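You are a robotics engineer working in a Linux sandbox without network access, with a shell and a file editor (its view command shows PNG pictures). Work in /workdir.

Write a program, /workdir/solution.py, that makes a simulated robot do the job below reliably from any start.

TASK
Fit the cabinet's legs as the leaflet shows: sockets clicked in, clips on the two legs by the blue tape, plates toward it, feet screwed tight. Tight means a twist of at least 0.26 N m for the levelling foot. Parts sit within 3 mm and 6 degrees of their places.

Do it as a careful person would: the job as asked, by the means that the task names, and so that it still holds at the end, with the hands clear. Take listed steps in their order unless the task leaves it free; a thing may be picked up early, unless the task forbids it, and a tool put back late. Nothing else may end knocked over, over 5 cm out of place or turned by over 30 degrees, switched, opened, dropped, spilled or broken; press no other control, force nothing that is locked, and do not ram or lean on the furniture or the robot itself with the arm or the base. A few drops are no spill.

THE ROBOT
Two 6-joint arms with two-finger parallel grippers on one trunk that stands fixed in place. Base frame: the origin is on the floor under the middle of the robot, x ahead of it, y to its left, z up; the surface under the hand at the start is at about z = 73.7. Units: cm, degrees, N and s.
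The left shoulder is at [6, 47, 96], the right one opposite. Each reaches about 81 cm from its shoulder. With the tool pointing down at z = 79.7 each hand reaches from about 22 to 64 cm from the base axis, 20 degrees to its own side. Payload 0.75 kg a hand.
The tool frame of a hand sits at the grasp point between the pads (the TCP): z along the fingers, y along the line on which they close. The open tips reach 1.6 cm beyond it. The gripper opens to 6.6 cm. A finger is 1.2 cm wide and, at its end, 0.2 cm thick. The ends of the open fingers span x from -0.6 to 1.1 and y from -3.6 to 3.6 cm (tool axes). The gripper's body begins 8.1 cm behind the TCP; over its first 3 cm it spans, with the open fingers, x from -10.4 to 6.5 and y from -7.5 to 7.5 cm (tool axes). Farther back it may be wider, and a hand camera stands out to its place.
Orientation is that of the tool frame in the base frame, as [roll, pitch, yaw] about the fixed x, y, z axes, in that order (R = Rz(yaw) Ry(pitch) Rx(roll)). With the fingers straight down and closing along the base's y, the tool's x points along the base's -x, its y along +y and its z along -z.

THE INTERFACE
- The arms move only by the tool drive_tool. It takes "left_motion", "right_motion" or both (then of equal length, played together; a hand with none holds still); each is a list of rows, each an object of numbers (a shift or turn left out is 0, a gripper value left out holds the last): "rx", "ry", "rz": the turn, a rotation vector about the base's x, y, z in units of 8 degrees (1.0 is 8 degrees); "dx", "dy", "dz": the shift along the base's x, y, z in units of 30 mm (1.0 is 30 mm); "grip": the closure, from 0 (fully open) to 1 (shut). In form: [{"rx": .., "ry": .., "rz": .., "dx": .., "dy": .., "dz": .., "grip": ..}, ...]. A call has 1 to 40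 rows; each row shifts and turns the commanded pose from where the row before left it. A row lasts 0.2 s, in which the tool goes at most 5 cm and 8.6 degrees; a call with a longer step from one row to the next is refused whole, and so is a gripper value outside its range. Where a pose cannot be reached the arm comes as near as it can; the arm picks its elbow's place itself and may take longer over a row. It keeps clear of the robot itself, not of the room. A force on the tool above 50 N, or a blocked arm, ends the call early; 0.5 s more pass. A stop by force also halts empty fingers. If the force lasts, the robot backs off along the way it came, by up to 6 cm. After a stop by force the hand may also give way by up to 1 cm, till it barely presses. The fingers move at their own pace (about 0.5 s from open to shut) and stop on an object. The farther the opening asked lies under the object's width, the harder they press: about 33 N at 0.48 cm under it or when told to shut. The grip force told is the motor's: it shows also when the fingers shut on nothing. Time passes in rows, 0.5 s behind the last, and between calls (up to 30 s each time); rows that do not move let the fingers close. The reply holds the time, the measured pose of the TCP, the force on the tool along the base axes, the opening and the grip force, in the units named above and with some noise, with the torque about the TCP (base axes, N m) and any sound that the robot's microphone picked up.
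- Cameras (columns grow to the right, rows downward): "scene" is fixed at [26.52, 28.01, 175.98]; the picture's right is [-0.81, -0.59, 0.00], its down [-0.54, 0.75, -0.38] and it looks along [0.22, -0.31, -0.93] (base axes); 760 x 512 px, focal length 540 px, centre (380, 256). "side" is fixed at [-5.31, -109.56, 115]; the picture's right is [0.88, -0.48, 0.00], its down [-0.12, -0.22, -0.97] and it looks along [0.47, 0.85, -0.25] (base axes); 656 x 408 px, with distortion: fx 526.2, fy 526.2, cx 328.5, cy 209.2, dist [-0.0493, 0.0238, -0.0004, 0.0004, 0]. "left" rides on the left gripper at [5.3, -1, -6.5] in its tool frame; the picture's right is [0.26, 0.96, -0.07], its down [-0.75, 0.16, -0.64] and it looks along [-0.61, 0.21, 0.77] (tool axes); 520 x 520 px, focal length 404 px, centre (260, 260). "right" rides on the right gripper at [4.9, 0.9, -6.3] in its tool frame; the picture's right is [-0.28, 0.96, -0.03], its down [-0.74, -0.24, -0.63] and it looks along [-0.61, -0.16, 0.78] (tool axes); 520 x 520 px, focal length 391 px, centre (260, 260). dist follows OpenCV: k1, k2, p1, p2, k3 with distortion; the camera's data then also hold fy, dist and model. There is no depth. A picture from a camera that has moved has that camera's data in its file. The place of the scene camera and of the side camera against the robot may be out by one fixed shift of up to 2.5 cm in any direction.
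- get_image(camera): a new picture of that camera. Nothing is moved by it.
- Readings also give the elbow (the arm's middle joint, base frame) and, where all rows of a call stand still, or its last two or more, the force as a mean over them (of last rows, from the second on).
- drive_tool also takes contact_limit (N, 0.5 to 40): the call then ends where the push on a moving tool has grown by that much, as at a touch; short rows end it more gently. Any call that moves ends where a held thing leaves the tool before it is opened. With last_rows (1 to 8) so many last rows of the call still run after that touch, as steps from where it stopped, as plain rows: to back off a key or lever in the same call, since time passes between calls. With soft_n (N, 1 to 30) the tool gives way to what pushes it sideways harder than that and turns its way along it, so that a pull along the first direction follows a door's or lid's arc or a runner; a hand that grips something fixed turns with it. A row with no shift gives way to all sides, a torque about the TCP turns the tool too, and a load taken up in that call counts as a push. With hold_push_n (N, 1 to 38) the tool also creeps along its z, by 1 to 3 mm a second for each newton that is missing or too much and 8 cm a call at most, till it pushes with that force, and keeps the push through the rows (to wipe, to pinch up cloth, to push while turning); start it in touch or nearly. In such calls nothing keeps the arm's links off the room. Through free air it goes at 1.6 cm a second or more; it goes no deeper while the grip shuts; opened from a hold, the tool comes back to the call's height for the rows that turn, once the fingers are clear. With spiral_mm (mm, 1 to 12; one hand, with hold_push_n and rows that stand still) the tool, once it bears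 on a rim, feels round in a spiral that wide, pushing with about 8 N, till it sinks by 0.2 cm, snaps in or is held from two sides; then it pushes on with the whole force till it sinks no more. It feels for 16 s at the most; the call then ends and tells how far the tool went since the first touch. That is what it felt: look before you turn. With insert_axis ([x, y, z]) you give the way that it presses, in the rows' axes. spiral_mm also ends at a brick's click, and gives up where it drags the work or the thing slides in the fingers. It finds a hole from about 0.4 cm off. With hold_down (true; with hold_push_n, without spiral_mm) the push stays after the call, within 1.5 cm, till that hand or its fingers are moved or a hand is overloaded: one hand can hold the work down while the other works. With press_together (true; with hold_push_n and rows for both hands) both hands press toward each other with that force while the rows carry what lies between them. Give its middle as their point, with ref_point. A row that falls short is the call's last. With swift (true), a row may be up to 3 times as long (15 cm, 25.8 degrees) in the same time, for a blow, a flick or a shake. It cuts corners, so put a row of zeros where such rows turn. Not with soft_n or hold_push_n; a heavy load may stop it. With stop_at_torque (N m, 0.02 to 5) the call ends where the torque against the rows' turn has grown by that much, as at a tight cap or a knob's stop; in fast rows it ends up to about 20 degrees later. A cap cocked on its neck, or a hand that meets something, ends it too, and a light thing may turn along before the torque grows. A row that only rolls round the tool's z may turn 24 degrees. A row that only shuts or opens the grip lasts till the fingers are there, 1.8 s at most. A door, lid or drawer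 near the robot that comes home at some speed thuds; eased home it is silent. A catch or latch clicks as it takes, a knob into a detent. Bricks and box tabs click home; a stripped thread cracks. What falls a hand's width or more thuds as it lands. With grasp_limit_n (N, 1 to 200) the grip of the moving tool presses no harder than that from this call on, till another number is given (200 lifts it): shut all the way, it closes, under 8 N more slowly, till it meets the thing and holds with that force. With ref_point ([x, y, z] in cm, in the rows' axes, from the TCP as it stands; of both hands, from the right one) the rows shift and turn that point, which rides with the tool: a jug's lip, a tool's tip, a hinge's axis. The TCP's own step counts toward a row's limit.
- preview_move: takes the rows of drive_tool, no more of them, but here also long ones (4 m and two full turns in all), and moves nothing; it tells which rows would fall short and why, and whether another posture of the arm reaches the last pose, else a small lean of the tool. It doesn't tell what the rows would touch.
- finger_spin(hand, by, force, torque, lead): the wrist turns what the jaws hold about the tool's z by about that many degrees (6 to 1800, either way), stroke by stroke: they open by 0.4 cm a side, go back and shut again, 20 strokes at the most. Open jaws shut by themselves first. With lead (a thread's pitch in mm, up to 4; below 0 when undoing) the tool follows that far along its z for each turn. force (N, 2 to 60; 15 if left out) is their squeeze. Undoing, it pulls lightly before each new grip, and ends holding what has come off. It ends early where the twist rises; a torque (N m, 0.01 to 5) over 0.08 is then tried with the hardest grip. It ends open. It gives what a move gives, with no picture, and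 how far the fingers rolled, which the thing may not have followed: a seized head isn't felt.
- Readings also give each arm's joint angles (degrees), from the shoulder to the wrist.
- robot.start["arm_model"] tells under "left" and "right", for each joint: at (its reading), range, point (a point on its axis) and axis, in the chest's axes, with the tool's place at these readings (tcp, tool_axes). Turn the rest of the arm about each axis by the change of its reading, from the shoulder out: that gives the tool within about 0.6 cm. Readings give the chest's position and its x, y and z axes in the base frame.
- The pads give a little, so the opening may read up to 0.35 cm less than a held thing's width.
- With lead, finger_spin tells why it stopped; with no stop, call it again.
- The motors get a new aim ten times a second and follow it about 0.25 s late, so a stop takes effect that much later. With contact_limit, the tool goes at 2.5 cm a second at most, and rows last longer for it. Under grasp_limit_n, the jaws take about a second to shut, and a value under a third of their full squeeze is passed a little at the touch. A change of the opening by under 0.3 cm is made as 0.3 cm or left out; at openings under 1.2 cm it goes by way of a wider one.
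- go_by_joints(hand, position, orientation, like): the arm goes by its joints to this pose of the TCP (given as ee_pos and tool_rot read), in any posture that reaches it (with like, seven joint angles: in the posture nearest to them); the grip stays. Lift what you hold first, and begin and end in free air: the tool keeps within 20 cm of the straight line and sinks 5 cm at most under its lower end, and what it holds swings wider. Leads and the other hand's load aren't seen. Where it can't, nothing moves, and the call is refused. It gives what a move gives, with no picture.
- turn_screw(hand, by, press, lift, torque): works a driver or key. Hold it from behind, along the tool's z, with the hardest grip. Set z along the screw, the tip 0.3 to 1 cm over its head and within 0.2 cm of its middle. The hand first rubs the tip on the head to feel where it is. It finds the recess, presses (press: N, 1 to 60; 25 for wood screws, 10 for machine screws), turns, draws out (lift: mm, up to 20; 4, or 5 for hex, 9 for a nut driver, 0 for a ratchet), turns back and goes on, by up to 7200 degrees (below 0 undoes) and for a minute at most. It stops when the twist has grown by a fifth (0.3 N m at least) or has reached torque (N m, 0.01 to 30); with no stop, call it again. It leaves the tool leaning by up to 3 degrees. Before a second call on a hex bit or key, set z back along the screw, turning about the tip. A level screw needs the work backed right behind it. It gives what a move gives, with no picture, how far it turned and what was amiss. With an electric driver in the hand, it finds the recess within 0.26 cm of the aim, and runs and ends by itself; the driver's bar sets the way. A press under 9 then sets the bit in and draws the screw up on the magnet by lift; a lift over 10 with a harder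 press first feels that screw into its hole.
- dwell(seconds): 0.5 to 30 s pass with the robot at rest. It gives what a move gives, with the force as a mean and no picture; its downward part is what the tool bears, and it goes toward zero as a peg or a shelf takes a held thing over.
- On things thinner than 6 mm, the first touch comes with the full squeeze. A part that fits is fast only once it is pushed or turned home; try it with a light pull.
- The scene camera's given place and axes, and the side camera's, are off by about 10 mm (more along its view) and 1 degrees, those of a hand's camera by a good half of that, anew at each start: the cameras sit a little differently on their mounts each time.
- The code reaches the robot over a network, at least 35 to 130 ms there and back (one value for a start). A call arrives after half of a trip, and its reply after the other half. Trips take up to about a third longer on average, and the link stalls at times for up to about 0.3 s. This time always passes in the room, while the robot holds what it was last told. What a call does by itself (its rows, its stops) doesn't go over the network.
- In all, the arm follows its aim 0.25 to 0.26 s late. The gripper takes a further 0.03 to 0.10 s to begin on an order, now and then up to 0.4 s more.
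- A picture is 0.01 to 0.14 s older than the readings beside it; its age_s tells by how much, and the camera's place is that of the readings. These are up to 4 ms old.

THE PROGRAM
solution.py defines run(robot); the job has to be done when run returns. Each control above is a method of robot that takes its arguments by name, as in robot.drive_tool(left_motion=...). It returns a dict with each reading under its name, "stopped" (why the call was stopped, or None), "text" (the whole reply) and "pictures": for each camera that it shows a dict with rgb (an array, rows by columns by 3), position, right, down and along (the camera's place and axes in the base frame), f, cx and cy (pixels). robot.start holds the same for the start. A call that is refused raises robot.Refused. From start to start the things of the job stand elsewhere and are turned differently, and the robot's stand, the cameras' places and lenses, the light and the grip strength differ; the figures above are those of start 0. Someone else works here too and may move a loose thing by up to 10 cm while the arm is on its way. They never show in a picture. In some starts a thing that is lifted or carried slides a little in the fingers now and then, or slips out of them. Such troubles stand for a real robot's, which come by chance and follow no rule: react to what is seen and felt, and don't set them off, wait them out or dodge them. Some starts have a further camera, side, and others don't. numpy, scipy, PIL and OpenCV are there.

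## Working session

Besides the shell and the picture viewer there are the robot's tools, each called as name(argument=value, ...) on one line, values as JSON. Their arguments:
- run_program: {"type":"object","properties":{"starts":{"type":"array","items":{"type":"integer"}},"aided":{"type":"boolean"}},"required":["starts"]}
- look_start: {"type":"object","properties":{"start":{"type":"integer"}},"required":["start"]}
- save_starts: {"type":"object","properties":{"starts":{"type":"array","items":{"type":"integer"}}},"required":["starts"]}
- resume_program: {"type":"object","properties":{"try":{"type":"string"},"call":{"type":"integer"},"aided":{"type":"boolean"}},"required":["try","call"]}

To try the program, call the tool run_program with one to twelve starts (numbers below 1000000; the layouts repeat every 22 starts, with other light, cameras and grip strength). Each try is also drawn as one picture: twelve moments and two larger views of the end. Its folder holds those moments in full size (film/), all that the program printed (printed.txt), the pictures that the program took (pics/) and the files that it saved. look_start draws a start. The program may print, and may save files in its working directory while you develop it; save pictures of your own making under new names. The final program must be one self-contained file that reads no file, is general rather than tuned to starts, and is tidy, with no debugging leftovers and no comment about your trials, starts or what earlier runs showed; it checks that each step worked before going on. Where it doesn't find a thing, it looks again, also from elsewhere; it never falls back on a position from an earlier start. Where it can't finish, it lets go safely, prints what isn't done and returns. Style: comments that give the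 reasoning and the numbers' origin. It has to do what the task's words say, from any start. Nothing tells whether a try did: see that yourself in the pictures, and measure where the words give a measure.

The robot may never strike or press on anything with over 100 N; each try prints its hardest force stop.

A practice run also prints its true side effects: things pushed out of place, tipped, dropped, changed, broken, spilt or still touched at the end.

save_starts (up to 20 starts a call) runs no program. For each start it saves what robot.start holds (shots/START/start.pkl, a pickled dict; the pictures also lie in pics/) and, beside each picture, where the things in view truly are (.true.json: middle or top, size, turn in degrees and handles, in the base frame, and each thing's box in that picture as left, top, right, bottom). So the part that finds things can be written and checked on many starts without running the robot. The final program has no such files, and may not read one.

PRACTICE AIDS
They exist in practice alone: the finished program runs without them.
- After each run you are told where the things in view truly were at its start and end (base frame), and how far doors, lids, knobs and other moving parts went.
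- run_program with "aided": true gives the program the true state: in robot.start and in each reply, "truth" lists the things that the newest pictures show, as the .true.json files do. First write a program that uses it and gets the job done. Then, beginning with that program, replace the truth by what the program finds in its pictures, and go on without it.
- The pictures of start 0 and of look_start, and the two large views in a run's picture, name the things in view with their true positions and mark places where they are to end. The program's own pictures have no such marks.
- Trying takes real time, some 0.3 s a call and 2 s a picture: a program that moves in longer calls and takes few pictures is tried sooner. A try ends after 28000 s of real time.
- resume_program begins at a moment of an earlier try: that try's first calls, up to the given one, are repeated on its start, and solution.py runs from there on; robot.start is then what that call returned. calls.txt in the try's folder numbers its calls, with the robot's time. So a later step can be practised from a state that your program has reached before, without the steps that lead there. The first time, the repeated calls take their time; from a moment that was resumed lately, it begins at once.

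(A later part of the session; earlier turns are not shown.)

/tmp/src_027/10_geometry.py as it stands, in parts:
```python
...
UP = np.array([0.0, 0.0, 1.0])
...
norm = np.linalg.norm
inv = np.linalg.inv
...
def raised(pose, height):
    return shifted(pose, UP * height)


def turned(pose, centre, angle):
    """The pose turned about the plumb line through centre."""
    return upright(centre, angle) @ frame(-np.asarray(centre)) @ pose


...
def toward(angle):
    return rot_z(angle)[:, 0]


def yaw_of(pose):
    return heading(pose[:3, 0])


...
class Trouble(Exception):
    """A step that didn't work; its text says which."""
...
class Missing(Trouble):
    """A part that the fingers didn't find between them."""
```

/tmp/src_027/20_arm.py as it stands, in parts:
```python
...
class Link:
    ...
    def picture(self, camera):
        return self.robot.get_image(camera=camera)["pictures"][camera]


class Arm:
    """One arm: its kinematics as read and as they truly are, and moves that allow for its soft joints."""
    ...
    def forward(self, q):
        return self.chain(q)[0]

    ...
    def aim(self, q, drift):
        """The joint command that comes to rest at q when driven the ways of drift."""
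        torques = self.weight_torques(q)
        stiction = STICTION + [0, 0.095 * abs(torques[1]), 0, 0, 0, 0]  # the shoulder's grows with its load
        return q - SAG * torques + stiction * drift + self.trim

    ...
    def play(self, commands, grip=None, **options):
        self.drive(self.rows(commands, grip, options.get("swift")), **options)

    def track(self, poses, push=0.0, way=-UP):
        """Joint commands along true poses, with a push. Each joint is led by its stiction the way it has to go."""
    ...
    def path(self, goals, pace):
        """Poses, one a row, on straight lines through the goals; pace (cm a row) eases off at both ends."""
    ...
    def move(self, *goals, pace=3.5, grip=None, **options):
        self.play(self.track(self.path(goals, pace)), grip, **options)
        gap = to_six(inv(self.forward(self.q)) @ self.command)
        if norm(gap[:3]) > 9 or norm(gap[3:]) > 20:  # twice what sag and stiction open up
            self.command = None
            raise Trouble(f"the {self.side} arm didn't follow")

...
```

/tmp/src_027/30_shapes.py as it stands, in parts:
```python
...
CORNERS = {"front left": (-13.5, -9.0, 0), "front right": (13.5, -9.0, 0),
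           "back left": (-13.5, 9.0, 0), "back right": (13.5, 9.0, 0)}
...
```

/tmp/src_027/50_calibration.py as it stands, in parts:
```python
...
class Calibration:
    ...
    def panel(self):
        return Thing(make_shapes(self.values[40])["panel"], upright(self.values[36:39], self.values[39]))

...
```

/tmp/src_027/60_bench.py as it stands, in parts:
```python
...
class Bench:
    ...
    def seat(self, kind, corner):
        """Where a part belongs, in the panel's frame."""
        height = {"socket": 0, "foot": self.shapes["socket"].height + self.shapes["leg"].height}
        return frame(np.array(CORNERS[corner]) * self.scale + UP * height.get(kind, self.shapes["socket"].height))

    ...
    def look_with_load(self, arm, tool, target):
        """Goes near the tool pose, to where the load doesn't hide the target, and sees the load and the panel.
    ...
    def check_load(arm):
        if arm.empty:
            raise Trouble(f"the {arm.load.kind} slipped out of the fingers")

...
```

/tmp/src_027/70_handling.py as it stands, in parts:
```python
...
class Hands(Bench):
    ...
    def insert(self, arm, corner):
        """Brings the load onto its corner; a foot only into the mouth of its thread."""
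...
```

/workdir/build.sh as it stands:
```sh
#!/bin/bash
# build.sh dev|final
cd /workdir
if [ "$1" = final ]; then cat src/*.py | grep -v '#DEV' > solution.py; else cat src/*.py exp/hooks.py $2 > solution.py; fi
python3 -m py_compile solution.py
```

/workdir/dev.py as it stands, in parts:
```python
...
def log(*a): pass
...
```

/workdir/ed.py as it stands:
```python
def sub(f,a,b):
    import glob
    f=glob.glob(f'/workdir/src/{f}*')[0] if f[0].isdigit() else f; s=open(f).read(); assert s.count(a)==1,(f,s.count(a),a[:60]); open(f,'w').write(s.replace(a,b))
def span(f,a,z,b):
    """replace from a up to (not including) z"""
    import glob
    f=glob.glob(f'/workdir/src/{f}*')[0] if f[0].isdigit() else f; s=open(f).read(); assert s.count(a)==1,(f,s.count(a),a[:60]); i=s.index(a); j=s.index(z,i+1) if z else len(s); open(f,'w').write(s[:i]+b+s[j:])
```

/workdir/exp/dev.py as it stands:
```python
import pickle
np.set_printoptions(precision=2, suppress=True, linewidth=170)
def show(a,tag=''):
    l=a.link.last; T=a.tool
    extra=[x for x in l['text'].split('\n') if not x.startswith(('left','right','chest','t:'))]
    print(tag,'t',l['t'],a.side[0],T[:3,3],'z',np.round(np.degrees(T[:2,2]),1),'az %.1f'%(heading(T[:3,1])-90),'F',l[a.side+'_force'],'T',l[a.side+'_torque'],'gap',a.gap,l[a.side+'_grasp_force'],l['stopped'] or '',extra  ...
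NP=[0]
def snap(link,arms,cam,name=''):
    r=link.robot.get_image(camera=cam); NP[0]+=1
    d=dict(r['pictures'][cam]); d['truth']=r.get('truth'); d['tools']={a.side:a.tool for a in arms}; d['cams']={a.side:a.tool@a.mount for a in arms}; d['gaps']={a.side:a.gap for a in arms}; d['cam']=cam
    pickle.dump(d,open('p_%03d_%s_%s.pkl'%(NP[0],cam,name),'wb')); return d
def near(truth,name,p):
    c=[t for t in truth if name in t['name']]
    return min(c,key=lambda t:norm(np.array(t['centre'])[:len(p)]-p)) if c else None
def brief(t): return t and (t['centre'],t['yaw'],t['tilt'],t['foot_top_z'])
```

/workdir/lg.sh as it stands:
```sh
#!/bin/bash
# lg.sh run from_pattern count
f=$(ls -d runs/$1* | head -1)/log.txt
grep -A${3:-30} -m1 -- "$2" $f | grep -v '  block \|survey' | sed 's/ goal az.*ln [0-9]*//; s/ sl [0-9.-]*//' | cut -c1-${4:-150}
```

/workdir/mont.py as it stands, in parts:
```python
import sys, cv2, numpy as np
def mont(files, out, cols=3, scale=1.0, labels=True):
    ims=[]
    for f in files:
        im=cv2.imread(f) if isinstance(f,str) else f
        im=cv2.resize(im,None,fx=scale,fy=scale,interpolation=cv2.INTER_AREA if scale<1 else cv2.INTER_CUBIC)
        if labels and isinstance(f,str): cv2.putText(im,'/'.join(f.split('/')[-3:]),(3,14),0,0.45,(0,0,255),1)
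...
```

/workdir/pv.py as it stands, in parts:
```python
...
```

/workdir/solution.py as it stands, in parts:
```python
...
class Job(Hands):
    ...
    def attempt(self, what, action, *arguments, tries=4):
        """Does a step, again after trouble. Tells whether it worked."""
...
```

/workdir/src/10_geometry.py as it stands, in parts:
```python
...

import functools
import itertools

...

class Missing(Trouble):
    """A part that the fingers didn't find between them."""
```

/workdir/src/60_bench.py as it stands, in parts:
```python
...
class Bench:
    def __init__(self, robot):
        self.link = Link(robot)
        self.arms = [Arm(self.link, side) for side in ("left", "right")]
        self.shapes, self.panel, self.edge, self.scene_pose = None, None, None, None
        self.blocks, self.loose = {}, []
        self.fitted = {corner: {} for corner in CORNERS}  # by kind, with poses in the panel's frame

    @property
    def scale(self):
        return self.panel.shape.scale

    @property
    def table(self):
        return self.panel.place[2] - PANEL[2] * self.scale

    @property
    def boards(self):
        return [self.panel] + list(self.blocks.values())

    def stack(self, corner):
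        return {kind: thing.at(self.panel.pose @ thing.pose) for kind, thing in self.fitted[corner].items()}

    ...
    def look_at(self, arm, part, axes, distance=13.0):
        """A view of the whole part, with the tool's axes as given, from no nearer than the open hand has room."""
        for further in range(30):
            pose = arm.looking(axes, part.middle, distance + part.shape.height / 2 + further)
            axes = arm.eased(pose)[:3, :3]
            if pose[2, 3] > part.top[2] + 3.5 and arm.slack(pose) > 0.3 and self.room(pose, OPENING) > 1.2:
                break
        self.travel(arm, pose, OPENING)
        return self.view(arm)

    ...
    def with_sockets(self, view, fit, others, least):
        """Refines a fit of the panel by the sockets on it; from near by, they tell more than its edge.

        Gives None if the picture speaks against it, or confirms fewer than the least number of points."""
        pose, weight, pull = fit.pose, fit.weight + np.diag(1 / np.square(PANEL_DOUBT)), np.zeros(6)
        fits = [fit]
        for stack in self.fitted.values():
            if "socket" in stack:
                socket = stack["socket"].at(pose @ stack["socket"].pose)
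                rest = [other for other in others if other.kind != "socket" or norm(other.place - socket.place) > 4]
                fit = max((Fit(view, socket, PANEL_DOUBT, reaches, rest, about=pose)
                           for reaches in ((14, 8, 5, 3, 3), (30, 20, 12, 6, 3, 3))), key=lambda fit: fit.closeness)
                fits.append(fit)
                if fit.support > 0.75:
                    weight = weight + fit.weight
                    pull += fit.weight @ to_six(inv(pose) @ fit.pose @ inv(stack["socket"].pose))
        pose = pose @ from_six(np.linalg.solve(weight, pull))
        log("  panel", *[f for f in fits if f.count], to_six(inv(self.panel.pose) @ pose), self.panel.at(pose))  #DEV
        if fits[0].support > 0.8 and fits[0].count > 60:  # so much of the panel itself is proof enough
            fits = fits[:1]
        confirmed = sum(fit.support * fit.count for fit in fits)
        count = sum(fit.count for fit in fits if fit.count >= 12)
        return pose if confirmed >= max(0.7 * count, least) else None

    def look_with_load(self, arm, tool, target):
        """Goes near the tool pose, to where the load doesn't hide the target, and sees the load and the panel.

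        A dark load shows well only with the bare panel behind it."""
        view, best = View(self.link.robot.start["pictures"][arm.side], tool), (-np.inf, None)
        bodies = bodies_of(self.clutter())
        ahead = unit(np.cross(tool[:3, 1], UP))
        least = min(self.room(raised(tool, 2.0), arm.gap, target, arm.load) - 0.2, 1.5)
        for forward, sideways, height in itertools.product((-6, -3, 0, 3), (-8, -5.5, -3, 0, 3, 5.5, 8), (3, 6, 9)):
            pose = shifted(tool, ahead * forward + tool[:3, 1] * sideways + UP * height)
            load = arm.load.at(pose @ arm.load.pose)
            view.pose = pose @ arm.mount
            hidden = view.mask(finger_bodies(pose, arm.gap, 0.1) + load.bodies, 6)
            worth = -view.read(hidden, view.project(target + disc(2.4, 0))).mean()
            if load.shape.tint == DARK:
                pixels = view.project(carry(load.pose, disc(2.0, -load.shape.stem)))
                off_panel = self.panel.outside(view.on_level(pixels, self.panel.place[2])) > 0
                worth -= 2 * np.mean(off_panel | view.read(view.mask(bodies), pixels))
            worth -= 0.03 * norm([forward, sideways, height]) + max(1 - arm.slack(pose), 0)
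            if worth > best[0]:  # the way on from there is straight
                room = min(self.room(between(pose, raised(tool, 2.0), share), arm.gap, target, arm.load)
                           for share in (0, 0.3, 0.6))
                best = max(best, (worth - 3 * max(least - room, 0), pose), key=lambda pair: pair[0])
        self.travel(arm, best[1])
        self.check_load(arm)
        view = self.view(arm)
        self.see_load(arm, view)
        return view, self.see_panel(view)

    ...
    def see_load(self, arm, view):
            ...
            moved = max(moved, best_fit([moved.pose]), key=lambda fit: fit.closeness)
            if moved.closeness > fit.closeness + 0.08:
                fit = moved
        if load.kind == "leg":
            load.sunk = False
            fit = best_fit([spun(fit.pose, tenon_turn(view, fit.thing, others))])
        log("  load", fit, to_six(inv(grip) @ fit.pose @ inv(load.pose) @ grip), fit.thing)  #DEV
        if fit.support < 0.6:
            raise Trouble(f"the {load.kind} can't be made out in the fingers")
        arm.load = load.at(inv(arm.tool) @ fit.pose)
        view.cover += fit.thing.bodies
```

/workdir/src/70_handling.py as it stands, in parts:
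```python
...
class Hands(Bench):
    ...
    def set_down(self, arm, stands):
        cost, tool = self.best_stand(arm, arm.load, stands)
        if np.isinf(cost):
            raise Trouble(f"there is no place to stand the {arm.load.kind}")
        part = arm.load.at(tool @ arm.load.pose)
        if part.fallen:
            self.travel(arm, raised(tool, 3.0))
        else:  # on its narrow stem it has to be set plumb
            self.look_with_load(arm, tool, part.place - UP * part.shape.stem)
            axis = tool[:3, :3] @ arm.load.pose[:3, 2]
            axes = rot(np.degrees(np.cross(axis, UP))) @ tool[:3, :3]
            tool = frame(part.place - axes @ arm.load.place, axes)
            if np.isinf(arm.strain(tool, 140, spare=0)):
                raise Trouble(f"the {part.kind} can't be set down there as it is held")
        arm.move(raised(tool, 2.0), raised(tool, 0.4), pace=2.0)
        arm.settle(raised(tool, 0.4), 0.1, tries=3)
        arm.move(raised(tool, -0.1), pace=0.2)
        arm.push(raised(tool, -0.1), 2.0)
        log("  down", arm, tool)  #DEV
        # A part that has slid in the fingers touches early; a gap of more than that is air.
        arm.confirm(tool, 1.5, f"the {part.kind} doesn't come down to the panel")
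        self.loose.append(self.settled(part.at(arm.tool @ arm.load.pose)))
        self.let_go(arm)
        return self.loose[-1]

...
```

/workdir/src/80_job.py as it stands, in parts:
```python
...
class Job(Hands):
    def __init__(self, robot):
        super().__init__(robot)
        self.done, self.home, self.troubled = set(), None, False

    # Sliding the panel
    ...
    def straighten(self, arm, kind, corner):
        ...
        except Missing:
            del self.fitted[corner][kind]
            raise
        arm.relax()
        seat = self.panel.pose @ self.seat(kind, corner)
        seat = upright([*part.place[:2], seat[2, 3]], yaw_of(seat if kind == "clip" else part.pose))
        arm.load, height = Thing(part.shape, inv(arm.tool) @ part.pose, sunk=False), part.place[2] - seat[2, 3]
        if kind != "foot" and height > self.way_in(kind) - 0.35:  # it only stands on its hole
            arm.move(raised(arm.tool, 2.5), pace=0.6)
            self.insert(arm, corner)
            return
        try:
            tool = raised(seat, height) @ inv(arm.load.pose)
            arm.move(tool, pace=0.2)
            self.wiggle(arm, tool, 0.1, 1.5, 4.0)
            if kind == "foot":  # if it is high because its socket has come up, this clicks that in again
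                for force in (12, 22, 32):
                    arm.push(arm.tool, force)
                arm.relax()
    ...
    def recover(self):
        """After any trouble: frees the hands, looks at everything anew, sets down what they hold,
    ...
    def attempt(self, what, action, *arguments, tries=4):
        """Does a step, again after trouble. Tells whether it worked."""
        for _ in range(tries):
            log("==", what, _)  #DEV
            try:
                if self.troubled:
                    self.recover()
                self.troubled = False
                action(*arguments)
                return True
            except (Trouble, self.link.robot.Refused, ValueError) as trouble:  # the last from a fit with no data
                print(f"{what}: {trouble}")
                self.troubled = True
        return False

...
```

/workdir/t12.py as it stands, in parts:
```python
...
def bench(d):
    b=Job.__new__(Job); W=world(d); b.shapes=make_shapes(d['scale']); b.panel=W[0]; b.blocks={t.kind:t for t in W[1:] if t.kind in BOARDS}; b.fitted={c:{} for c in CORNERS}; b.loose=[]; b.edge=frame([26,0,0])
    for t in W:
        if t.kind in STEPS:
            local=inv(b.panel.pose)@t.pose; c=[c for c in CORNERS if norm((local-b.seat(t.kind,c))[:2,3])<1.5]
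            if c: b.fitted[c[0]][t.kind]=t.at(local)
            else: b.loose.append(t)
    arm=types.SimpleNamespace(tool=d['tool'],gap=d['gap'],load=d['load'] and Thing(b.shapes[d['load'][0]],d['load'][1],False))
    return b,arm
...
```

```bash
cd /workdir; ./lg.sh 027_start239 "== front right socket" 42 190; ./lg.sh 027_start242 "== back right leg" 30 190
```

```text
 133 #25 c79 == front right socket 0
 135 #26 c81   sight sup 0.99/170 0.95 0
 135 #26 c81   look 12.50 [0.01 0.04 0.02] socket[48.30 43.86 75.90] y110 t0.2
 140 #26 c85   round l[48.27 43.87 78.33] az 0 ln 0 Fz -2 Tz -0.06 gap 6.17 off[-0.03 0.01 -0.07]
 151 #27 c90   load sup 0.97/132 [-0.06 0.01 0.01 0.15 -0.24 0.18] socket[36.55 0.23 86.10] y68 t0.2
 151 #27 c90   panel sup 1.00/64 [0.04 0.02 0.00 0.03 -0.01 0.11] panel[53.08 12.15 75.91] y-97 t0.0
 158 #27 c95   down l[42.20 5.81 79.48] az -42 ln 0 Fz 7 Tz -0.03 gap 4.06 off[0.07 -0.14 0.01]
 170 #28 c101   sight sup 0.92/165 0.86 0 sup 0.59/126 0.44 104
 170 #28 c101   look 12.50 [0.06 0.02 0.17] socket[42.30 5.79 77.29] y68 t0.6
 174 #28 c103   round r[42.08 5.48 79.82] az 50 ln 20 Fz 2 Tz -0.01 gap 6.20 off[0.00 -0.06 -0.08]
 181 #29 c108   load sup 0.98/132 [-0.02 -0.06 -0.07 0.29 0.10 -0.46] socket[46.12 -5.34 82.92] y82 t0.5
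 181 #29 c108   panel sup 0.89/201 [-0.09 -0.04 0.01 -0.00 0.04 0.08] panel[53.05 12.24 75.92] y-97 t0.0
 192 #29 c118   touch r[42.13 -0.52 79.50] az 66 ln 19 Fz 1 Tz -0.09 gap 4.06 off[-0.07 0.03 -0.02]
 193 #29 c119   circle 0.00 r[42.17 -0.65 78.95] az 66 ln 19 Fz 13 Tz 0.02 gap 4.06 off[-0.04 -0.10 -0.57]
 194 #29 c120   press 18 r[42.16 -0.65 78.86] az 66 ln 19 Fz 17 Tz 0.10 gap 4.06 off[-0.04 -0.10 0.55] 
 195 #29 c121   press 23 r[42.17 -0.66 78.76] az 66 ln 19 Fz 22 Tz 0.09 gap 4.06 off[-0.03 -0.12 0.45] 
 196 #29 c122   press 28 r[42.13 -0.70 78.57] az 66 ln 19 Fz 26 Tz 0.05 gap 4.06 off[-0.07 -0.16 0.26] 
 202 #30 c127   panel sup 0.67/153 sup 0.69/156 [-0.13 0.11 0.05 0.12 0.17 -0.06] panel[53.11 12.20 75.97] y-97 t0.2
 202 #30 c127   panel sup 0.67/153 sup 0.69/156 [-0.13 0.11 0.05 0.12 0.17 -0.05] panel[53.11 12.20 75.97] y-97 t0.2
 202 #30 c127 PRINT front right socket: the panel isn't where it was
 202 #30 c127 == front right socket 1
 223 #32 c139   panel sup 0.66/152 sup 0.69/158 [-0.09 0.05 0.04 0.07 0.10 0.06] panel[53.10 12.23 75.95] y-97 t0.1
 223 #32 c139   panel sup 0.66/152 sup 0.69/158 [-0.09 0.05 0.04 0.07 0.10 0.06] panel[53.10 12.23 75.95] y-97 t0.1
 223 #32 c139 PRINT front right socket: the panel isn't where it was
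 223 #32 c139 == front right socket 2
 244 #34 c152   panel sup 0.67/153 sup 0.69/155 [-0.07 0.04 0.01 -0.01 0.06 -0.01] panel[53.09 12.21 75.92] y-97 t0.1
 244 #34 c152   panel sup 0.67/153 sup 0.70/155 [-0.07 0.04 0.01 -0.00 0.05 -0.01] panel[53.09 12.21 75.92] y-97 t0.1
 244 #34 c152 PRINT front right socket: the panel isn't where it was
 244 #34 c152 == front right socket 3
 265 #36 c164   panel sup 0.66/149 sup 0.68/158 [-0.07 0.04 0.03 0.06 0.09 0.04] panel[53.09 12.22 75.94] y-97 t0.1
 265 #36 c164   panel sup 0.66/149 sup 0.68/158 [-0.07 0.05 0.03 0.05 0.10 0.04] panel[53.09 12.22 75.94] y-97 t0.1
 265 #36 c164 PRINT front right socket: the panel isn't where it was
 265 #36 c164 == front right socket 4
 355 #41 c242 == back right leg 0
 358 #42 c244   sight sup 0.88/133 0.80 0
 358 #42 c244   look 12.50 [-0.11 0.07 0.02] leg[35.49 -30.76 75.86] y87 t0.2
 364 #42 c249   round r[35.39 -30.77 79.99] az 40 ln 12 Fz -2 Tz 0.04 gap 4.97 off[-0.03 0.05 -0.04]
 373 #43 c254   load sup 0.64/70 [0.21 -0.13 -0.08 0.07 14.82 -25.70] leg[40.66 -8.51 84.86] y61 t15.9
 373 #43 c254   panel sup 0.00/1 sup 0.18/77 [0.00 0.00 0.00 0.00 0.00 0.00] panel[41.39 0.86 75.45] y-93 t0.0
 373 #43 c254   panel sup 0.00/1 sup 0.00/1 [2.34 3.13 0.00 0.00 0.00 6.00] panel[44.39 -1.64 75.45] y-87 t0.0
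 373 #43 c254 PRINT back right leg: the panel isn't where it was
 373 #43 c254 == back right leg 1
 395 #45 c265   load sup 0.80/54 [0.01 0.04 -0.03 -0.28 7.93 -5.68] leg[41.04 -15.48 80.05] y65 t8.8
 395 #45 c265   panel sup 0.00/18 [-0.00 0.00 0.00 -0.00 -0.00 0.00] panel[41.44 0.82 75.45] y-93 t0.0
 395 #45 c265   panel sup 0.53/15 sup 1.00/17 [-4.39 13.78 0.02 -0.75 0.40 -43.65] panel[55.44 4.44 75.48] y-137 t0.8
 395 #45 c265 PRINT back right leg: the panel isn't where it was
 395 #45 c265 == back right leg 2
 420 #47 c277   load sup 0.71/52 [0.05 -0.02 0.02 -0.15 1.55 10.59] leg[37.35 -10.55 80.42] y55 t1.6
 420 #47 c277   panel sup 0.00/10 sup 0.00/5 sup 0.00/9 [0.05 0.00 0.00 0.00 -0.00 -0.45] panel[41.54 1.78 75.45] y-91 t0.0
 427 #47 c283   down r[40.90 -5.31 81.22] az 28 ln 36 Fz 5 Tz 0.02 gap 2.83 off[0.00 -0.02 0.06]
 434 #48 c288   sight sup 0.93/147 0.84 0 sup 0.57/118 0.46 179 sup 0.73/118 0.59 178
 434 #48 c288   look 12.50 [0.24 0.02 0.01] leg[41.68 -5.15 77.14] y58 t0.5
 442 #48 c295   round r[41.64 -5.20 81.32] az 20 ln 12 Fz -3 Tz -0.01 gap 4.99 off[0.08 -0.01 0.03]
 448 #49 c300   load sup 0.94/80 [-0.04 -0.09 0.08 0.35 0.64 8.67] leg[41.47 -8.03 85.88] y98 t0.7
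 448 #49 c300   panel sup 0.00/6 sup 0.96/93 [-0.10 -0.04 0.00 0.01 -0.00 0.35] panel[41.50 1.87 75.46] y-91 t0.0
 455 #49 c306   touch r[49.62 -10.72 83.73] az 42 ln 12 Fz 3 Tz 0.00 gap 2.81 off[-0.01 -0.01 -0.13]
 456 #49 c307   circle 0.00 r[49.38 -11.01 82.69] az 42 ln 12 Fz 4 Tz -0.01 gap 2.81 off[-0.26 -0.30 -1.17]
 458 #49 c308   down 3.00 r[49.60 -10.81 82.23] az 42 ln 12 Fz 4 Tz -0.04 gap 2.81 off[-0.04 -0.09 -1.62]
```

```bash
cd /workdir && python3 pv.py 027_start239 29,30 2 1
```

```text
(no output)
```

View /workdir/v/a.png

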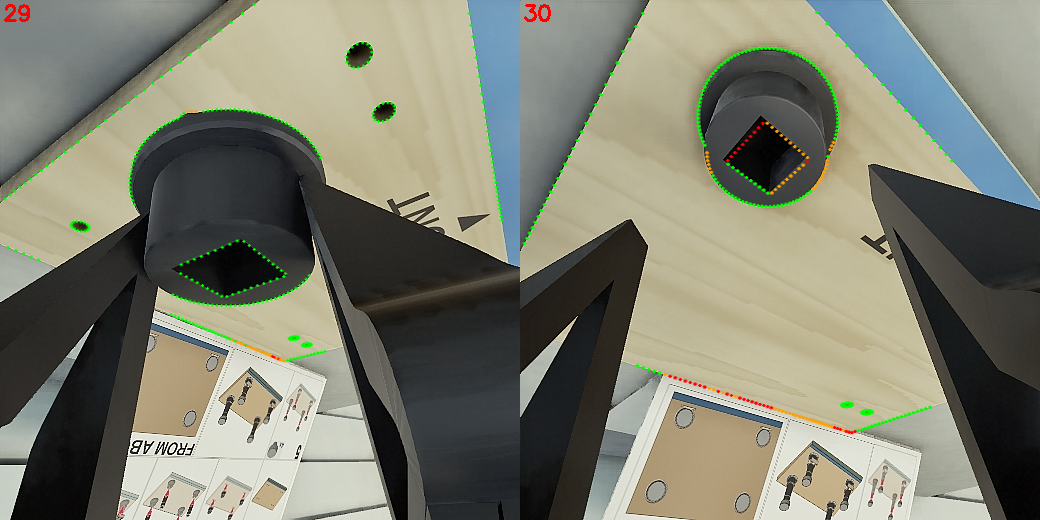

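```bash
cd /workdir && cat > /tmp/e2.py <<'E'
import sys; sys.path.insert(0,'/workdir')
from ed import *
sub('10','''import functools
''','''import contextlib
import functools
''')
sub('10','''class Missing(Trouble):
    """A part that the fingers didn't find between them."""
''','''class Missing(Trouble):
    """A part that the fingers didn't find between them."""


class Unseen(Trouble):
    """A part that is in the fingers, but that the picture doesn't show as it should."""
''')
sub('60','''        self.fitted = {corner: {} for corner in CORNERS}  # by kind, with poses in the panel's frame
''','''        self.fitted = {corner: {} for corner in CORNERS}  # by kind, with poses in the panel's frame
        self.done = set()  # (kind, corner) of those that were found to sit right
        self.setbacks = 0  # how many tries in a row have gone wrong
''')
sub('60','''    @property
    def boards(self):''','''    @property
    def standoff(self):
        """How much farther off to look, so that a new try doesn't get the picture that has just failed."""
        return 2.5 * (self.setbacks % 3)

    @property
    def boards(self):''')
sub('60','''distance + part.shape.height / 2 + further)''','''distance + self.standoff + part.shape.height / 2 + further)''')
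sub('60','''sideways + UP * height)
            load =''','''sideways + UP * (height + self.standoff))
            load =''')
sub('60','''        for stack in self.fitted.values():
            if "socket" in stack:
''','''        for corner, stack in self.fitted.items():
            if ("socket", corner) in self.done:
''')
sub('60','''        return pose if confirmed >= max(0.7 * count, least) else None
''','''        # Things that stand beside an edge may spoil it; so less is asked where the panel is expected anyway.
        expected = norm((pose - self.panel.pose)[:3, 3]) < 0.5 and abs(yaw_of(inv(self.panel.pose) @ pose)) < 1.2
        return pose if confirmed >= max((0.45 if expected and least else 0.7) * count, least) else None
''')
sub('60','''            raise Trouble(f"the {load.kind} can't be made out in the fingers")''','''            raise Unseen(f"the {load.kind} can't be made out in the fingers")''')
sub('70','''        else:  # on its narrow stem it has to be set plumb
            self.look_with_load(arm, tool, part.place - UP * part.shape.stem)
''','''        else:  # on its narrow stem it has to be set plumb
            with contextlib.suppress(Unseen):  # once it is down, it can be looked at from elsewhere
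                self.look_with_load(arm, tool, part.place - UP * part.shape.stem)
''')
sub('70','''        arm.move(raised(arm.tool, 2.5), pace=0.6)
        self.check_load(arm)
''','''        above = raised(arm.tool, 2.5)
        arm.move(above, pace=0.6)
        log("  lifted", part.kind, part.sunk, arm, above)  #DEV
        if part.sunk:  # a stem that is twisted in its hole jams and brings the block along; this sets it free
            arm.play(arm.track([turned(above, part.place, 5 * toward(angle)[1]) for angle in range(0, 721, 45)]))
            log("  freed", part.kind, arm, above)  #DEV
        self.check_load(arm)
''')
sub('80','''        self.done, self.home, self.troubled = set(), None, False
''','''        self.home = None  # the panel's pose at the start
''')
sub('80','''                if self.troubled:
                    self.recover()
                self.troubled = False
                action(*arguments)
                return True
''','''                if self.setbacks:
                    self.recover()
                action(*arguments)
                self.setbacks = 0
                return True
''')
sub('80','''                self.troubled = True
''','''                self.setbacks += 1
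''')
sub('/workdir/t12.py','''    arm=types.Simple''','''    b.done={(k,c) for c in CORNERS for k,t in b.fitted[c].items() if np.allclose(t.pose,b.seat(k,c),atol=1e-6)}; b.setbacks=0
    arm=types.Simple''')
E
python3 /tmp/e2.py && python3 t12.py 027_start239:30 027_start239:32; grep -n "PRINT" -B3 runs/027_start242*/log.txt | grep -v "block\|survey" | cut -c1-170 | tail -50
```

```text
027_start239:30
      panel 0.67/153 c0.66 [-0.13  0.11  0.05  0.12  0.17 -0.06] [53.11 12.2  75.97]
      panel 0.67/153 c0.66 [-0.13  0.11  0.05  0.12  0.17 -0.05] [53.11 12.2  75.97]
027_start239:32
      panel 0.66/152 c0.65 [-0.09  0.05  0.04  0.07  0.1   0.06] [53.1  12.23 75.95]
      panel 0.66/152 c0.65 [-0.09  0.05  0.04  0.07  0.1   0.06] [53.1  12.23 75.95]
--
111- 395 #45 c265   load sup 0.80/54 [0.01 0.04 -0.03 -0.28 7.93 -5.68] leg[41.04 -15.48 80.05] y65 t8.8
112- 395 #45 c265   panel sup 0.00/18 [-0.00 0.00 0.00 -0.00 -0.00 0.00] panel[41.44 0.82 75.45] y-93 t0.0
113- 395 #45 c265   panel sup 0.53/15 sup 1.00/17 [-4.39 13.78 0.02 -0.75 0.40 -43.65] panel[55.44 4.44 75.48] y-137 t0.8
114: 395 #45 c265 PRINT back right leg: the panel isn't where it was
--
131- 460 #49 c310   press 9 r[49.59 -10.84 82.23] az 42 ln 12 sl 6.5 Fz 14 Tz -0.08 gap 2.81 off[-0.05 -0.12 0.04] goal az 42 ln 12 
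132- 466 #50 c315   panel sup 0.59/34 sup 0.72/50 [-0.07 0.01 0.00 0.00 0.00 -0.19] panel[41.47 1.83 75.45] y-91 t0.0
133- 466 #50 c315   panel sup 0.57/35 sup 0.71/49 [0.15 0.01 0.00 -0.00 0.00 -0.19] panel[41.46 1.61 75.45] y-91 t0.0
134: 466 #50 c315 PRINT back right leg: the panel isn't where it was
--
171- 603 #67 c359   search [56.00 -5.00 96.00] leg[58.12 -17.76 74.93] y-106 t90.0
172- 613 #68 c361   sight
173- 613 #68 c361   search [56.00 -5.00 96.00] None
174: 613 #68 c361 PRINT front right leg: no loose leg is to be seen
--
183- 656 #72 c382   load sup 0.76/71 [-0.18 -0.21 1.57 4.82 -5.67 -3.07] leg[34.95 -12.84 87.32] y86 t7.8
184- 656 #72 c382   panel sup 0.05/21 sup 1.00/23 [-0.04 -0.03 -0.00 0.00 0.00 0.06] panel[41.47 1.76 75.45] y-91 t0.0
185- 656 #72 c382   panel sup 0.29/21 [-0.38 -3.01 -0.00 -0.00 0.00 -0.52] panel[38.50 2.16 75.45] y-92 t0.0
186: 656 #72 c382 PRINT front right leg: the panel isn't where it was
--
197- 704 #76 c412   load sup 0.91/77 [0.04 -0.10 0.01 0.28 0.41 1.42] leg[35.30 -12.62 85.72] y91 t0.5
198- 704 #76 c412   panel sup 0.35/34 sup 1.00/19 [-0.17 0.03 -0.08 0.25 0.33 0.39] panel[41.48 1.93 75.37] y-91 t0.4
199- 704 #76 c412   panel sup 0.53/34 sup 1.00/19 [-0.25 0.01 -0.12 0.33 0.51 0.57] panel[41.46 2.01 75.34] y-90 t0.6
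200: 704 #76 c412 PRINT front right leg: the panel isn't where it was
--
267- 964 #98 c535   search [40.00 -5.00 96.00] None
268- 975 #99 c537   sight
269- 975 #99 c537   search [56.00 -5.00 96.00] None
270: 975 #99 c537 PRINT back left leg: no loose leg is to be seen
--
277-1002 #102 c551   look 30.00 [-0.42 0.81 1.24] leg[48.30 -17.71 77.19] y84 t3.7
278-1021 #102 c558   round r[48.28 -17.93 79.96] az 30 ln 0 sl 7.7 Fz -3 Tz -0.10 gap 4.99 off[0.06 -0.01 -0.06] goal az 30 ln 0
279-1029 #103 c563   load sup 0.49/55 [0.01 0.02 0.23 -1.09 -9.01 0.01] leg[41.17 -10.70 83.39] y89 t9.1
280:1029 #103 c563 PRINT back left leg: the leg can't be made out in the fingers
--
311-1163 #113 c624   righting leg[32.14 26.77 75.28] y-4 t90.1 51.87 left
312-1166 #114 c626   sight
313-1169 #115 c628   sight
314:1169 #115 c628 PRINT front left leg: the leg isn't where it was
--
399-1455 #129 c797   press 9 r[32.55 -10.64 79.92] az 20 ln 1 sl 13.9 Fz 11 Tz 0.03 gap 3.72 off[-0.12 -0.09 -0.01] goal az 20 ln 1 
400-1460 #130 c802   panel sup 0.29/101 sup 1.00/37 sup 0.62/68 [-0.38 -0.44 -0.07 -0.23 -0.59 2.21] panel[41.59 1.49 75.39] y-93 t0.6
401-1460 #130 c802   panel sup 0.60/85 sup 0.15/71 sup 0.22/95 [-3.32 -1.13 0.01 0.05 0.01 4.51] panel[41.15 4.47 75.47] y-90 t0.0
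402:1460 #130 c802 PRINT front right clip: the panel isn't where it was
--
510-2288 #156 c1185   panel sup 0.64/39 sup 0.95/39 sup 1.00/16 [-0.04 0.16 0.02 0.19 0.03 0.02] panel[55.59 0.49 75.48] y-93 t0.2
511-2288 #156 c1185   seat sup 0.93/90 [0.02 -0.11 0.05 -0.84 0.24 0.52] clip[46.37 -11.56 78.00] y-93 t0.7
512-2288 #156 c1185 == clearing the hands 0
513:2292 #156 c1186 PRINT All legs are fitted.
```

```bash
cd /workdir && grep -n "setbacks\|standoff" src/*.py | cut -c1-140 && cat > /tmp/r1.py <<'E'
def _work(self):
    self.attempt("back right leg", self.fit, "leg", "back right", tries=1)
    self.attempt("looking", self.survey, tries=1)
Job.work=_work
E
python3 mkresume.py 027_start242 242 /tmp/r1.py && tail -c 300 solution.py
```

```text
src/60_bench.py:31:        self.setbacks = 0  # how many tries in a row have gone wrong
src/60_bench.py:42:    def standoff(self):
src/60_bench.py:44:        return 2.5 * (self.setbacks % 3)
src/60_bench.py:145:            pose = arm.looking(axes, part.middle, distance + self.standoff + part.shape.height / 2 + further)
src/60_bench.py:329:            pose = shifted(tool, ahead * forward + tool[:3, 1] * sideways + UP * (height + self.standoff))
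src/80_job.py:374:                if self.setbacks:
src/80_job.py:377:                self.setbacks = 0
src/80_job.py:381:                self.setbacks += 1
t2upfTvv+FXSYEf8qq/AAAAAAAAAAANXYTSKz8owAAAAAAAAAAAAAAAAAAAAAD+///////vP27hQLcX3VJAAAAAAAAAAAAAAAAAAAAAAAAAAAAAAAAAAAAAAAAA8D+UdJRiiIeUZXUu'))
def _work(self):
    self.attempt("back right leg", self.fit, "leg", "back right", tries=1)
    self.attempt("looking", self.survey, tries=1)
Job.work=_work
```

resume_program(try="027_start242", call=242, aided=true)

```text
start 242: the program ran to its end; ended at 405 s after 36 calls; force stops 0; side effects: lg floor hangs over the edge; picture: runs/030_start242/film.png
truly, at the start (base frame, cm): cabinet floor panel middle [55.0, 3.6, 74.5], turned -70.0 degrees; cabinet leg middle [34.9, -31.0, 78.4], turned 85.0 degrees; kick board clip middle [44.6, 37.3, 74.5], turned -89.0 degrees; cabinet leg middle [42.6, -31.3, 78.4], turned 88.0 degrees; kick board clip middle [46.3, 27.3, 74.5], turned -111.0 degrees; cabinet leg middle [50.3, -31.5, 78.4], turned 88.0 degrees; cabinet leg middle [58.0, -31.8, 78.4], turned 88.0 degrees; leg socket middle [60.4, 39.2, 76.1], turned -77.0 degrees; levelling foot middle [34.6, -38.6, 75.6], turned -67.0 degrees; leg socket middle [62.3, 31.1, 76.1], turned -77.0 degrees; levelling foot middle [42.3, -38.9, 75.6], turned -47.0 degrees; leg socket middle [68.5, 41.2, 76.1], turned -77.0 degrees; levelling foot middle [50.0, -39.1, 75.6], turned -81.0 degrees; leg socket middle [70.4, 33.0, 76.1], turned -77.0 degrees; levelling foot middle [57.7, -39.4, 75.6], turned 53.0 degrees; leg block middle [46.3, -35.3, 74.7], turned -92.0 degrees
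truly, at the end (base frame, cm): cabinet floor panel middle [40.9, 0.4, 74.5], turned -95.0 degrees; cabinet leg middle [48.2, -12.8, 80.5], turned 86.0 degrees; kick board clip middle [44.6, 37.3, 74.5], turned -89.0 degrees; cabinet leg middle [42.6, -31.3, 78.4], turned 88.0 degrees; kick board clip middle [46.3, 27.3, 74.5], turned -111.0 degrees; cabinet leg middle [50.3, -31.5, 78.4], turned 88.0 degrees; cabinet leg middle [58.0, -31.8, 78.4], turned 88.0 degrees; leg socket middle [33.6, 13.6, 76.1], turned -95.0 degrees; levelling foot middle [34.6, -38.6, 75.6], turned -67.0 degrees; leg socket middle [50.2, 12.2, 76.1], turned -95.0 degrees; levelling foot middle [42.3, -38.9, 75.6], turned -47.0 degrees; leg socket middle [48.2, -12.8, 76.1], turned -95.0 degrees; levelling foot middle [50.0, -39.1, 75.6], turned -81.0 degrees; leg socket middle [31.6, -11.5, 76.1], turned -95.0 degrees; levelling foot middle [57.7, -39.4, 75.6], turned 53.0 degrees; leg block middle [46.3, -35.3, 74.7], turned -92.0 degrees
Not done: front right leg, back left leg, front left leg, front left clip, front right clip, back right foot, front right foot, back left foot, front left foot
```

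```bash
cd /workdir && ./lg.sh 030_start242 "== back right leg" 12 170; ls runs/028_start242 runs/029_start242; cat runs/029_start242/printed.txt | head -30; sed -n '249,253p' runs/027_start242/calls.txt | cut -c1-200
```

```text
 358 #0 c3 == back right leg 0
 360 #1 c5   sight sup 0.89/133 0.80 0
 360 #1 c5   look 12.50 [-0.11 0.06 0.02] leg[35.48 -30.77 75.86] y76 t0.2 (err[0.59 0.24 0.11] y-9 T0)
 365 #1 c8   round r[35.39 -30.78 80.01] az 40 ln 12 Fz 4 Tz 0.02 gap 4.97 off[-0.03 0.04 -0.02]
 370 #1 c11   lifted leg True r[35.28 -30.79 82.44] az 40 ln 12 Fz -5 Tz 0.00 gap 2.81 off[-0.10 -0.05 -0.06]
 374 #1 c12   freed leg r[35.33 -30.70 82.46] az 40 ln 12 Fz 1 Tz -0.06 gap 2.81 off[-0.05 0.04 -0.04]
 378 #2 c14   load sup 0.93/76 [0.06 -0.09 -0.01 0.13 0.15 10.11] leg[41.17 -9.51 85.70] y97 t0.2 (err[0.38 0.29 0.15] y1 T0)
 378 #2 c14   panel sup 0.00/5 sup 0.97/98 [-0.01 0.04 0.01 0.02 -0.04 -0.28] panel[41.44 0.86 75.46] y-93 t0.0 (err[0.34 0.36 0.13] y1 T0)
 388 #2 c24   touch r[48.86 -12.19 83.87] az 41 ln 13 Fz 1 Tz 0.02 gap 2.81 off[-0.06 -0.02 0.07]
 389 #2 c25   circle 0.00 r[48.85 -12.26 83.62] az 41 ln 13 Fz 9 Tz -0.07 gap 2.81 off[-0.06 -0.09 -0.19]
 394 #2 c27   circle 0.08 r[48.59 -12.45 82.36] az 41 ln 12 Fz 3 Tz -0.04 gap 2.81 off[-0.32 -0.28 -1.44]
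 395 #2 c28   press 4 r[48.56 -12.47 82.15] az 41 ln 12 Fz 8 Tz -0.11 gap 2.81 off[-0.35 -0.30 0.01] 
 396 #2 c29   press 9 r[48.54 -12.50 82.15] az 41 ln 13 Fz 14 Tz 0.05 gap 2.81 off[-0.38 -0.33 0.02] 
runs/028_start242:
calls.txt
film
film.png
pics
printed.txt
solution.py

runs/029_start242:
calls.txt
film
film.png
o.txt
pics
printed.txt
solution.py
249 363.9 s drive_tool
250 365.6 s drive_tool
251 366.6 s drive_tool
252 368.6 s drive_tool
253 373.3 s drive_tool
```

```bash
cd /workdir && cat > /tmp/r2.py <<'E'
def _jump(self, goal): self.command=self.forward(self.aim(self.q,0))
Arm.jump=_jump
def _work(self):
    arm=self.arms[1]; above=arm.tool; part=min(self.loose,key=lambda p:norm((p.place-above[:3,3])[:2]))
    log('before',arm); self.link.picture('scene'); self.link.picture('right')
    arm.play(arm.track([turned(above, part.place, 5 * toward(angle)[1]) for angle in range(0, 721, 45)]))
    log('after',arm); self.link.picture('scene'); self.link.picture('right')
Job.work=_work
Job.park=lambda self:0
E
python3 mkresume.py 027_start242 242 /tmp/r2.py
```

```text
(no output)
```

resume_program(try="027_start242", call=252, aided=true)

```text
start 242: the program ran to its end; ended at 374 s after 6 calls; force stops 0; side effects: lg leg0 is still touched; lg floor hangs over the edge; picture: runs/031_start242/film.png
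truly, at the start (base frame, cm): cabinet floor panel middle [55.0, 3.6, 74.5], turned -70.0 degrees; cabinet leg middle [34.9, -31.0, 78.4], turned 85.0 degrees; kick board clip middle [44.6, 37.3, 74.5], turned -89.0 degrees; cabinet leg middle [42.6, -31.3, 78.4], turned 88.0 degrees; kick board clip middle [46.3, 27.3, 74.5], turned -111.0 degrees; cabinet leg middle [50.3, -31.5, 78.4], turned 88.0 degrees; cabinet leg middle [58.0, -31.8, 78.4], turned 88.0 degrees; leg socket middle [60.4, 39.2, 76.1], turned -77.0 degrees; levelling foot middle [34.6, -38.6, 75.6], turned -67.0 degrees; leg socket middle [62.3, 31.1, 76.1], turned -77.0 degrees; levelling foot middle [42.3, -38.9, 75.6], turned -47.0 degrees; leg socket middle [68.5, 41.2, 76.1], turned -77.0 degrees; levelling foot middle [50.0, -39.1, 75.6], turned -81.0 degrees; leg socket middle [70.4, 33.0, 76.1], turned -77.0 degrees; levelling foot middle [57.7, -39.4, 75.6], turned 53.0 degrees; leg block middle [46.3, -35.3, 74.7], turned -92.0 degrees
truly, at the end (base frame, cm): cabinet floor panel middle [41.1, 0.5, 74.5], turned -94.0 degrees; cabinet leg middle [35.0, -31.0, 81.1], turned 84.0 degrees; kick board clip middle [44.6, 37.3, 74.5], turned -89.0 degrees; cabinet leg middle [42.1, -31.7, 78.4], turned 86.0 degrees; kick board clip middle [46.3, 27.3, 74.5], turned -111.0 degrees; cabinet leg middle [49.8, -32.3, 78.4], turned 86.0 degrees; cabinet leg middle [57.6, -32.8, 78.4], turned 86.0 degrees; leg socket middle [33.6, 13.6, 76.1], turned -94.0 degrees; levelling foot middle [33.9, -38.9, 75.6], turned -68.0 degrees; leg socket middle [50.3, 12.5, 76.1], turned -94.0 degrees; levelling foot middle [41.6, -39.3, 75.6], turned -48.0 degrees; leg socket middle [48.6, -12.6, 76.1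], turned -94.0 degrees; levelling foot middle [49.4, -39.9, 75.6], turned -83.0 degrees; leg socket middle [31.9, -11.5, 76.1], turned -94.0 degrees; levelling foot middle [56.9, -40.3, 75.6], turned 52.0 degrees; leg block middle [45.7, -35.9, 74.7], turned -94.0 degrees
Not done: back right leg, front right leg, back left leg, front left leg, front left clip, front right clip, back right foot, front right foot, back left foot, front left foot
```

```bash
cd /workdir && cat runs/031_start242/log.txt | head -3 | cut -c1-150; ./build.sh dev && rm -rf /tmp/src_032 && cp -r src /tmp/src_032 && python3 -m pyflakes solution.py 2>/dev/null | head
```

```text
 370 #0 c1 before r[35.01 -31.03 82.10] az 39 ln 11 sl 29.2 Fz -10 Tz 0.28 gap 2.81
 374 #2 c4 after r[35.47 -30.72 82.68] az 39 ln 12 sl 29.0 Fz 2 Tz -0.05 gap 2.81
 374 #4 c6 == clearing the hands 0
```

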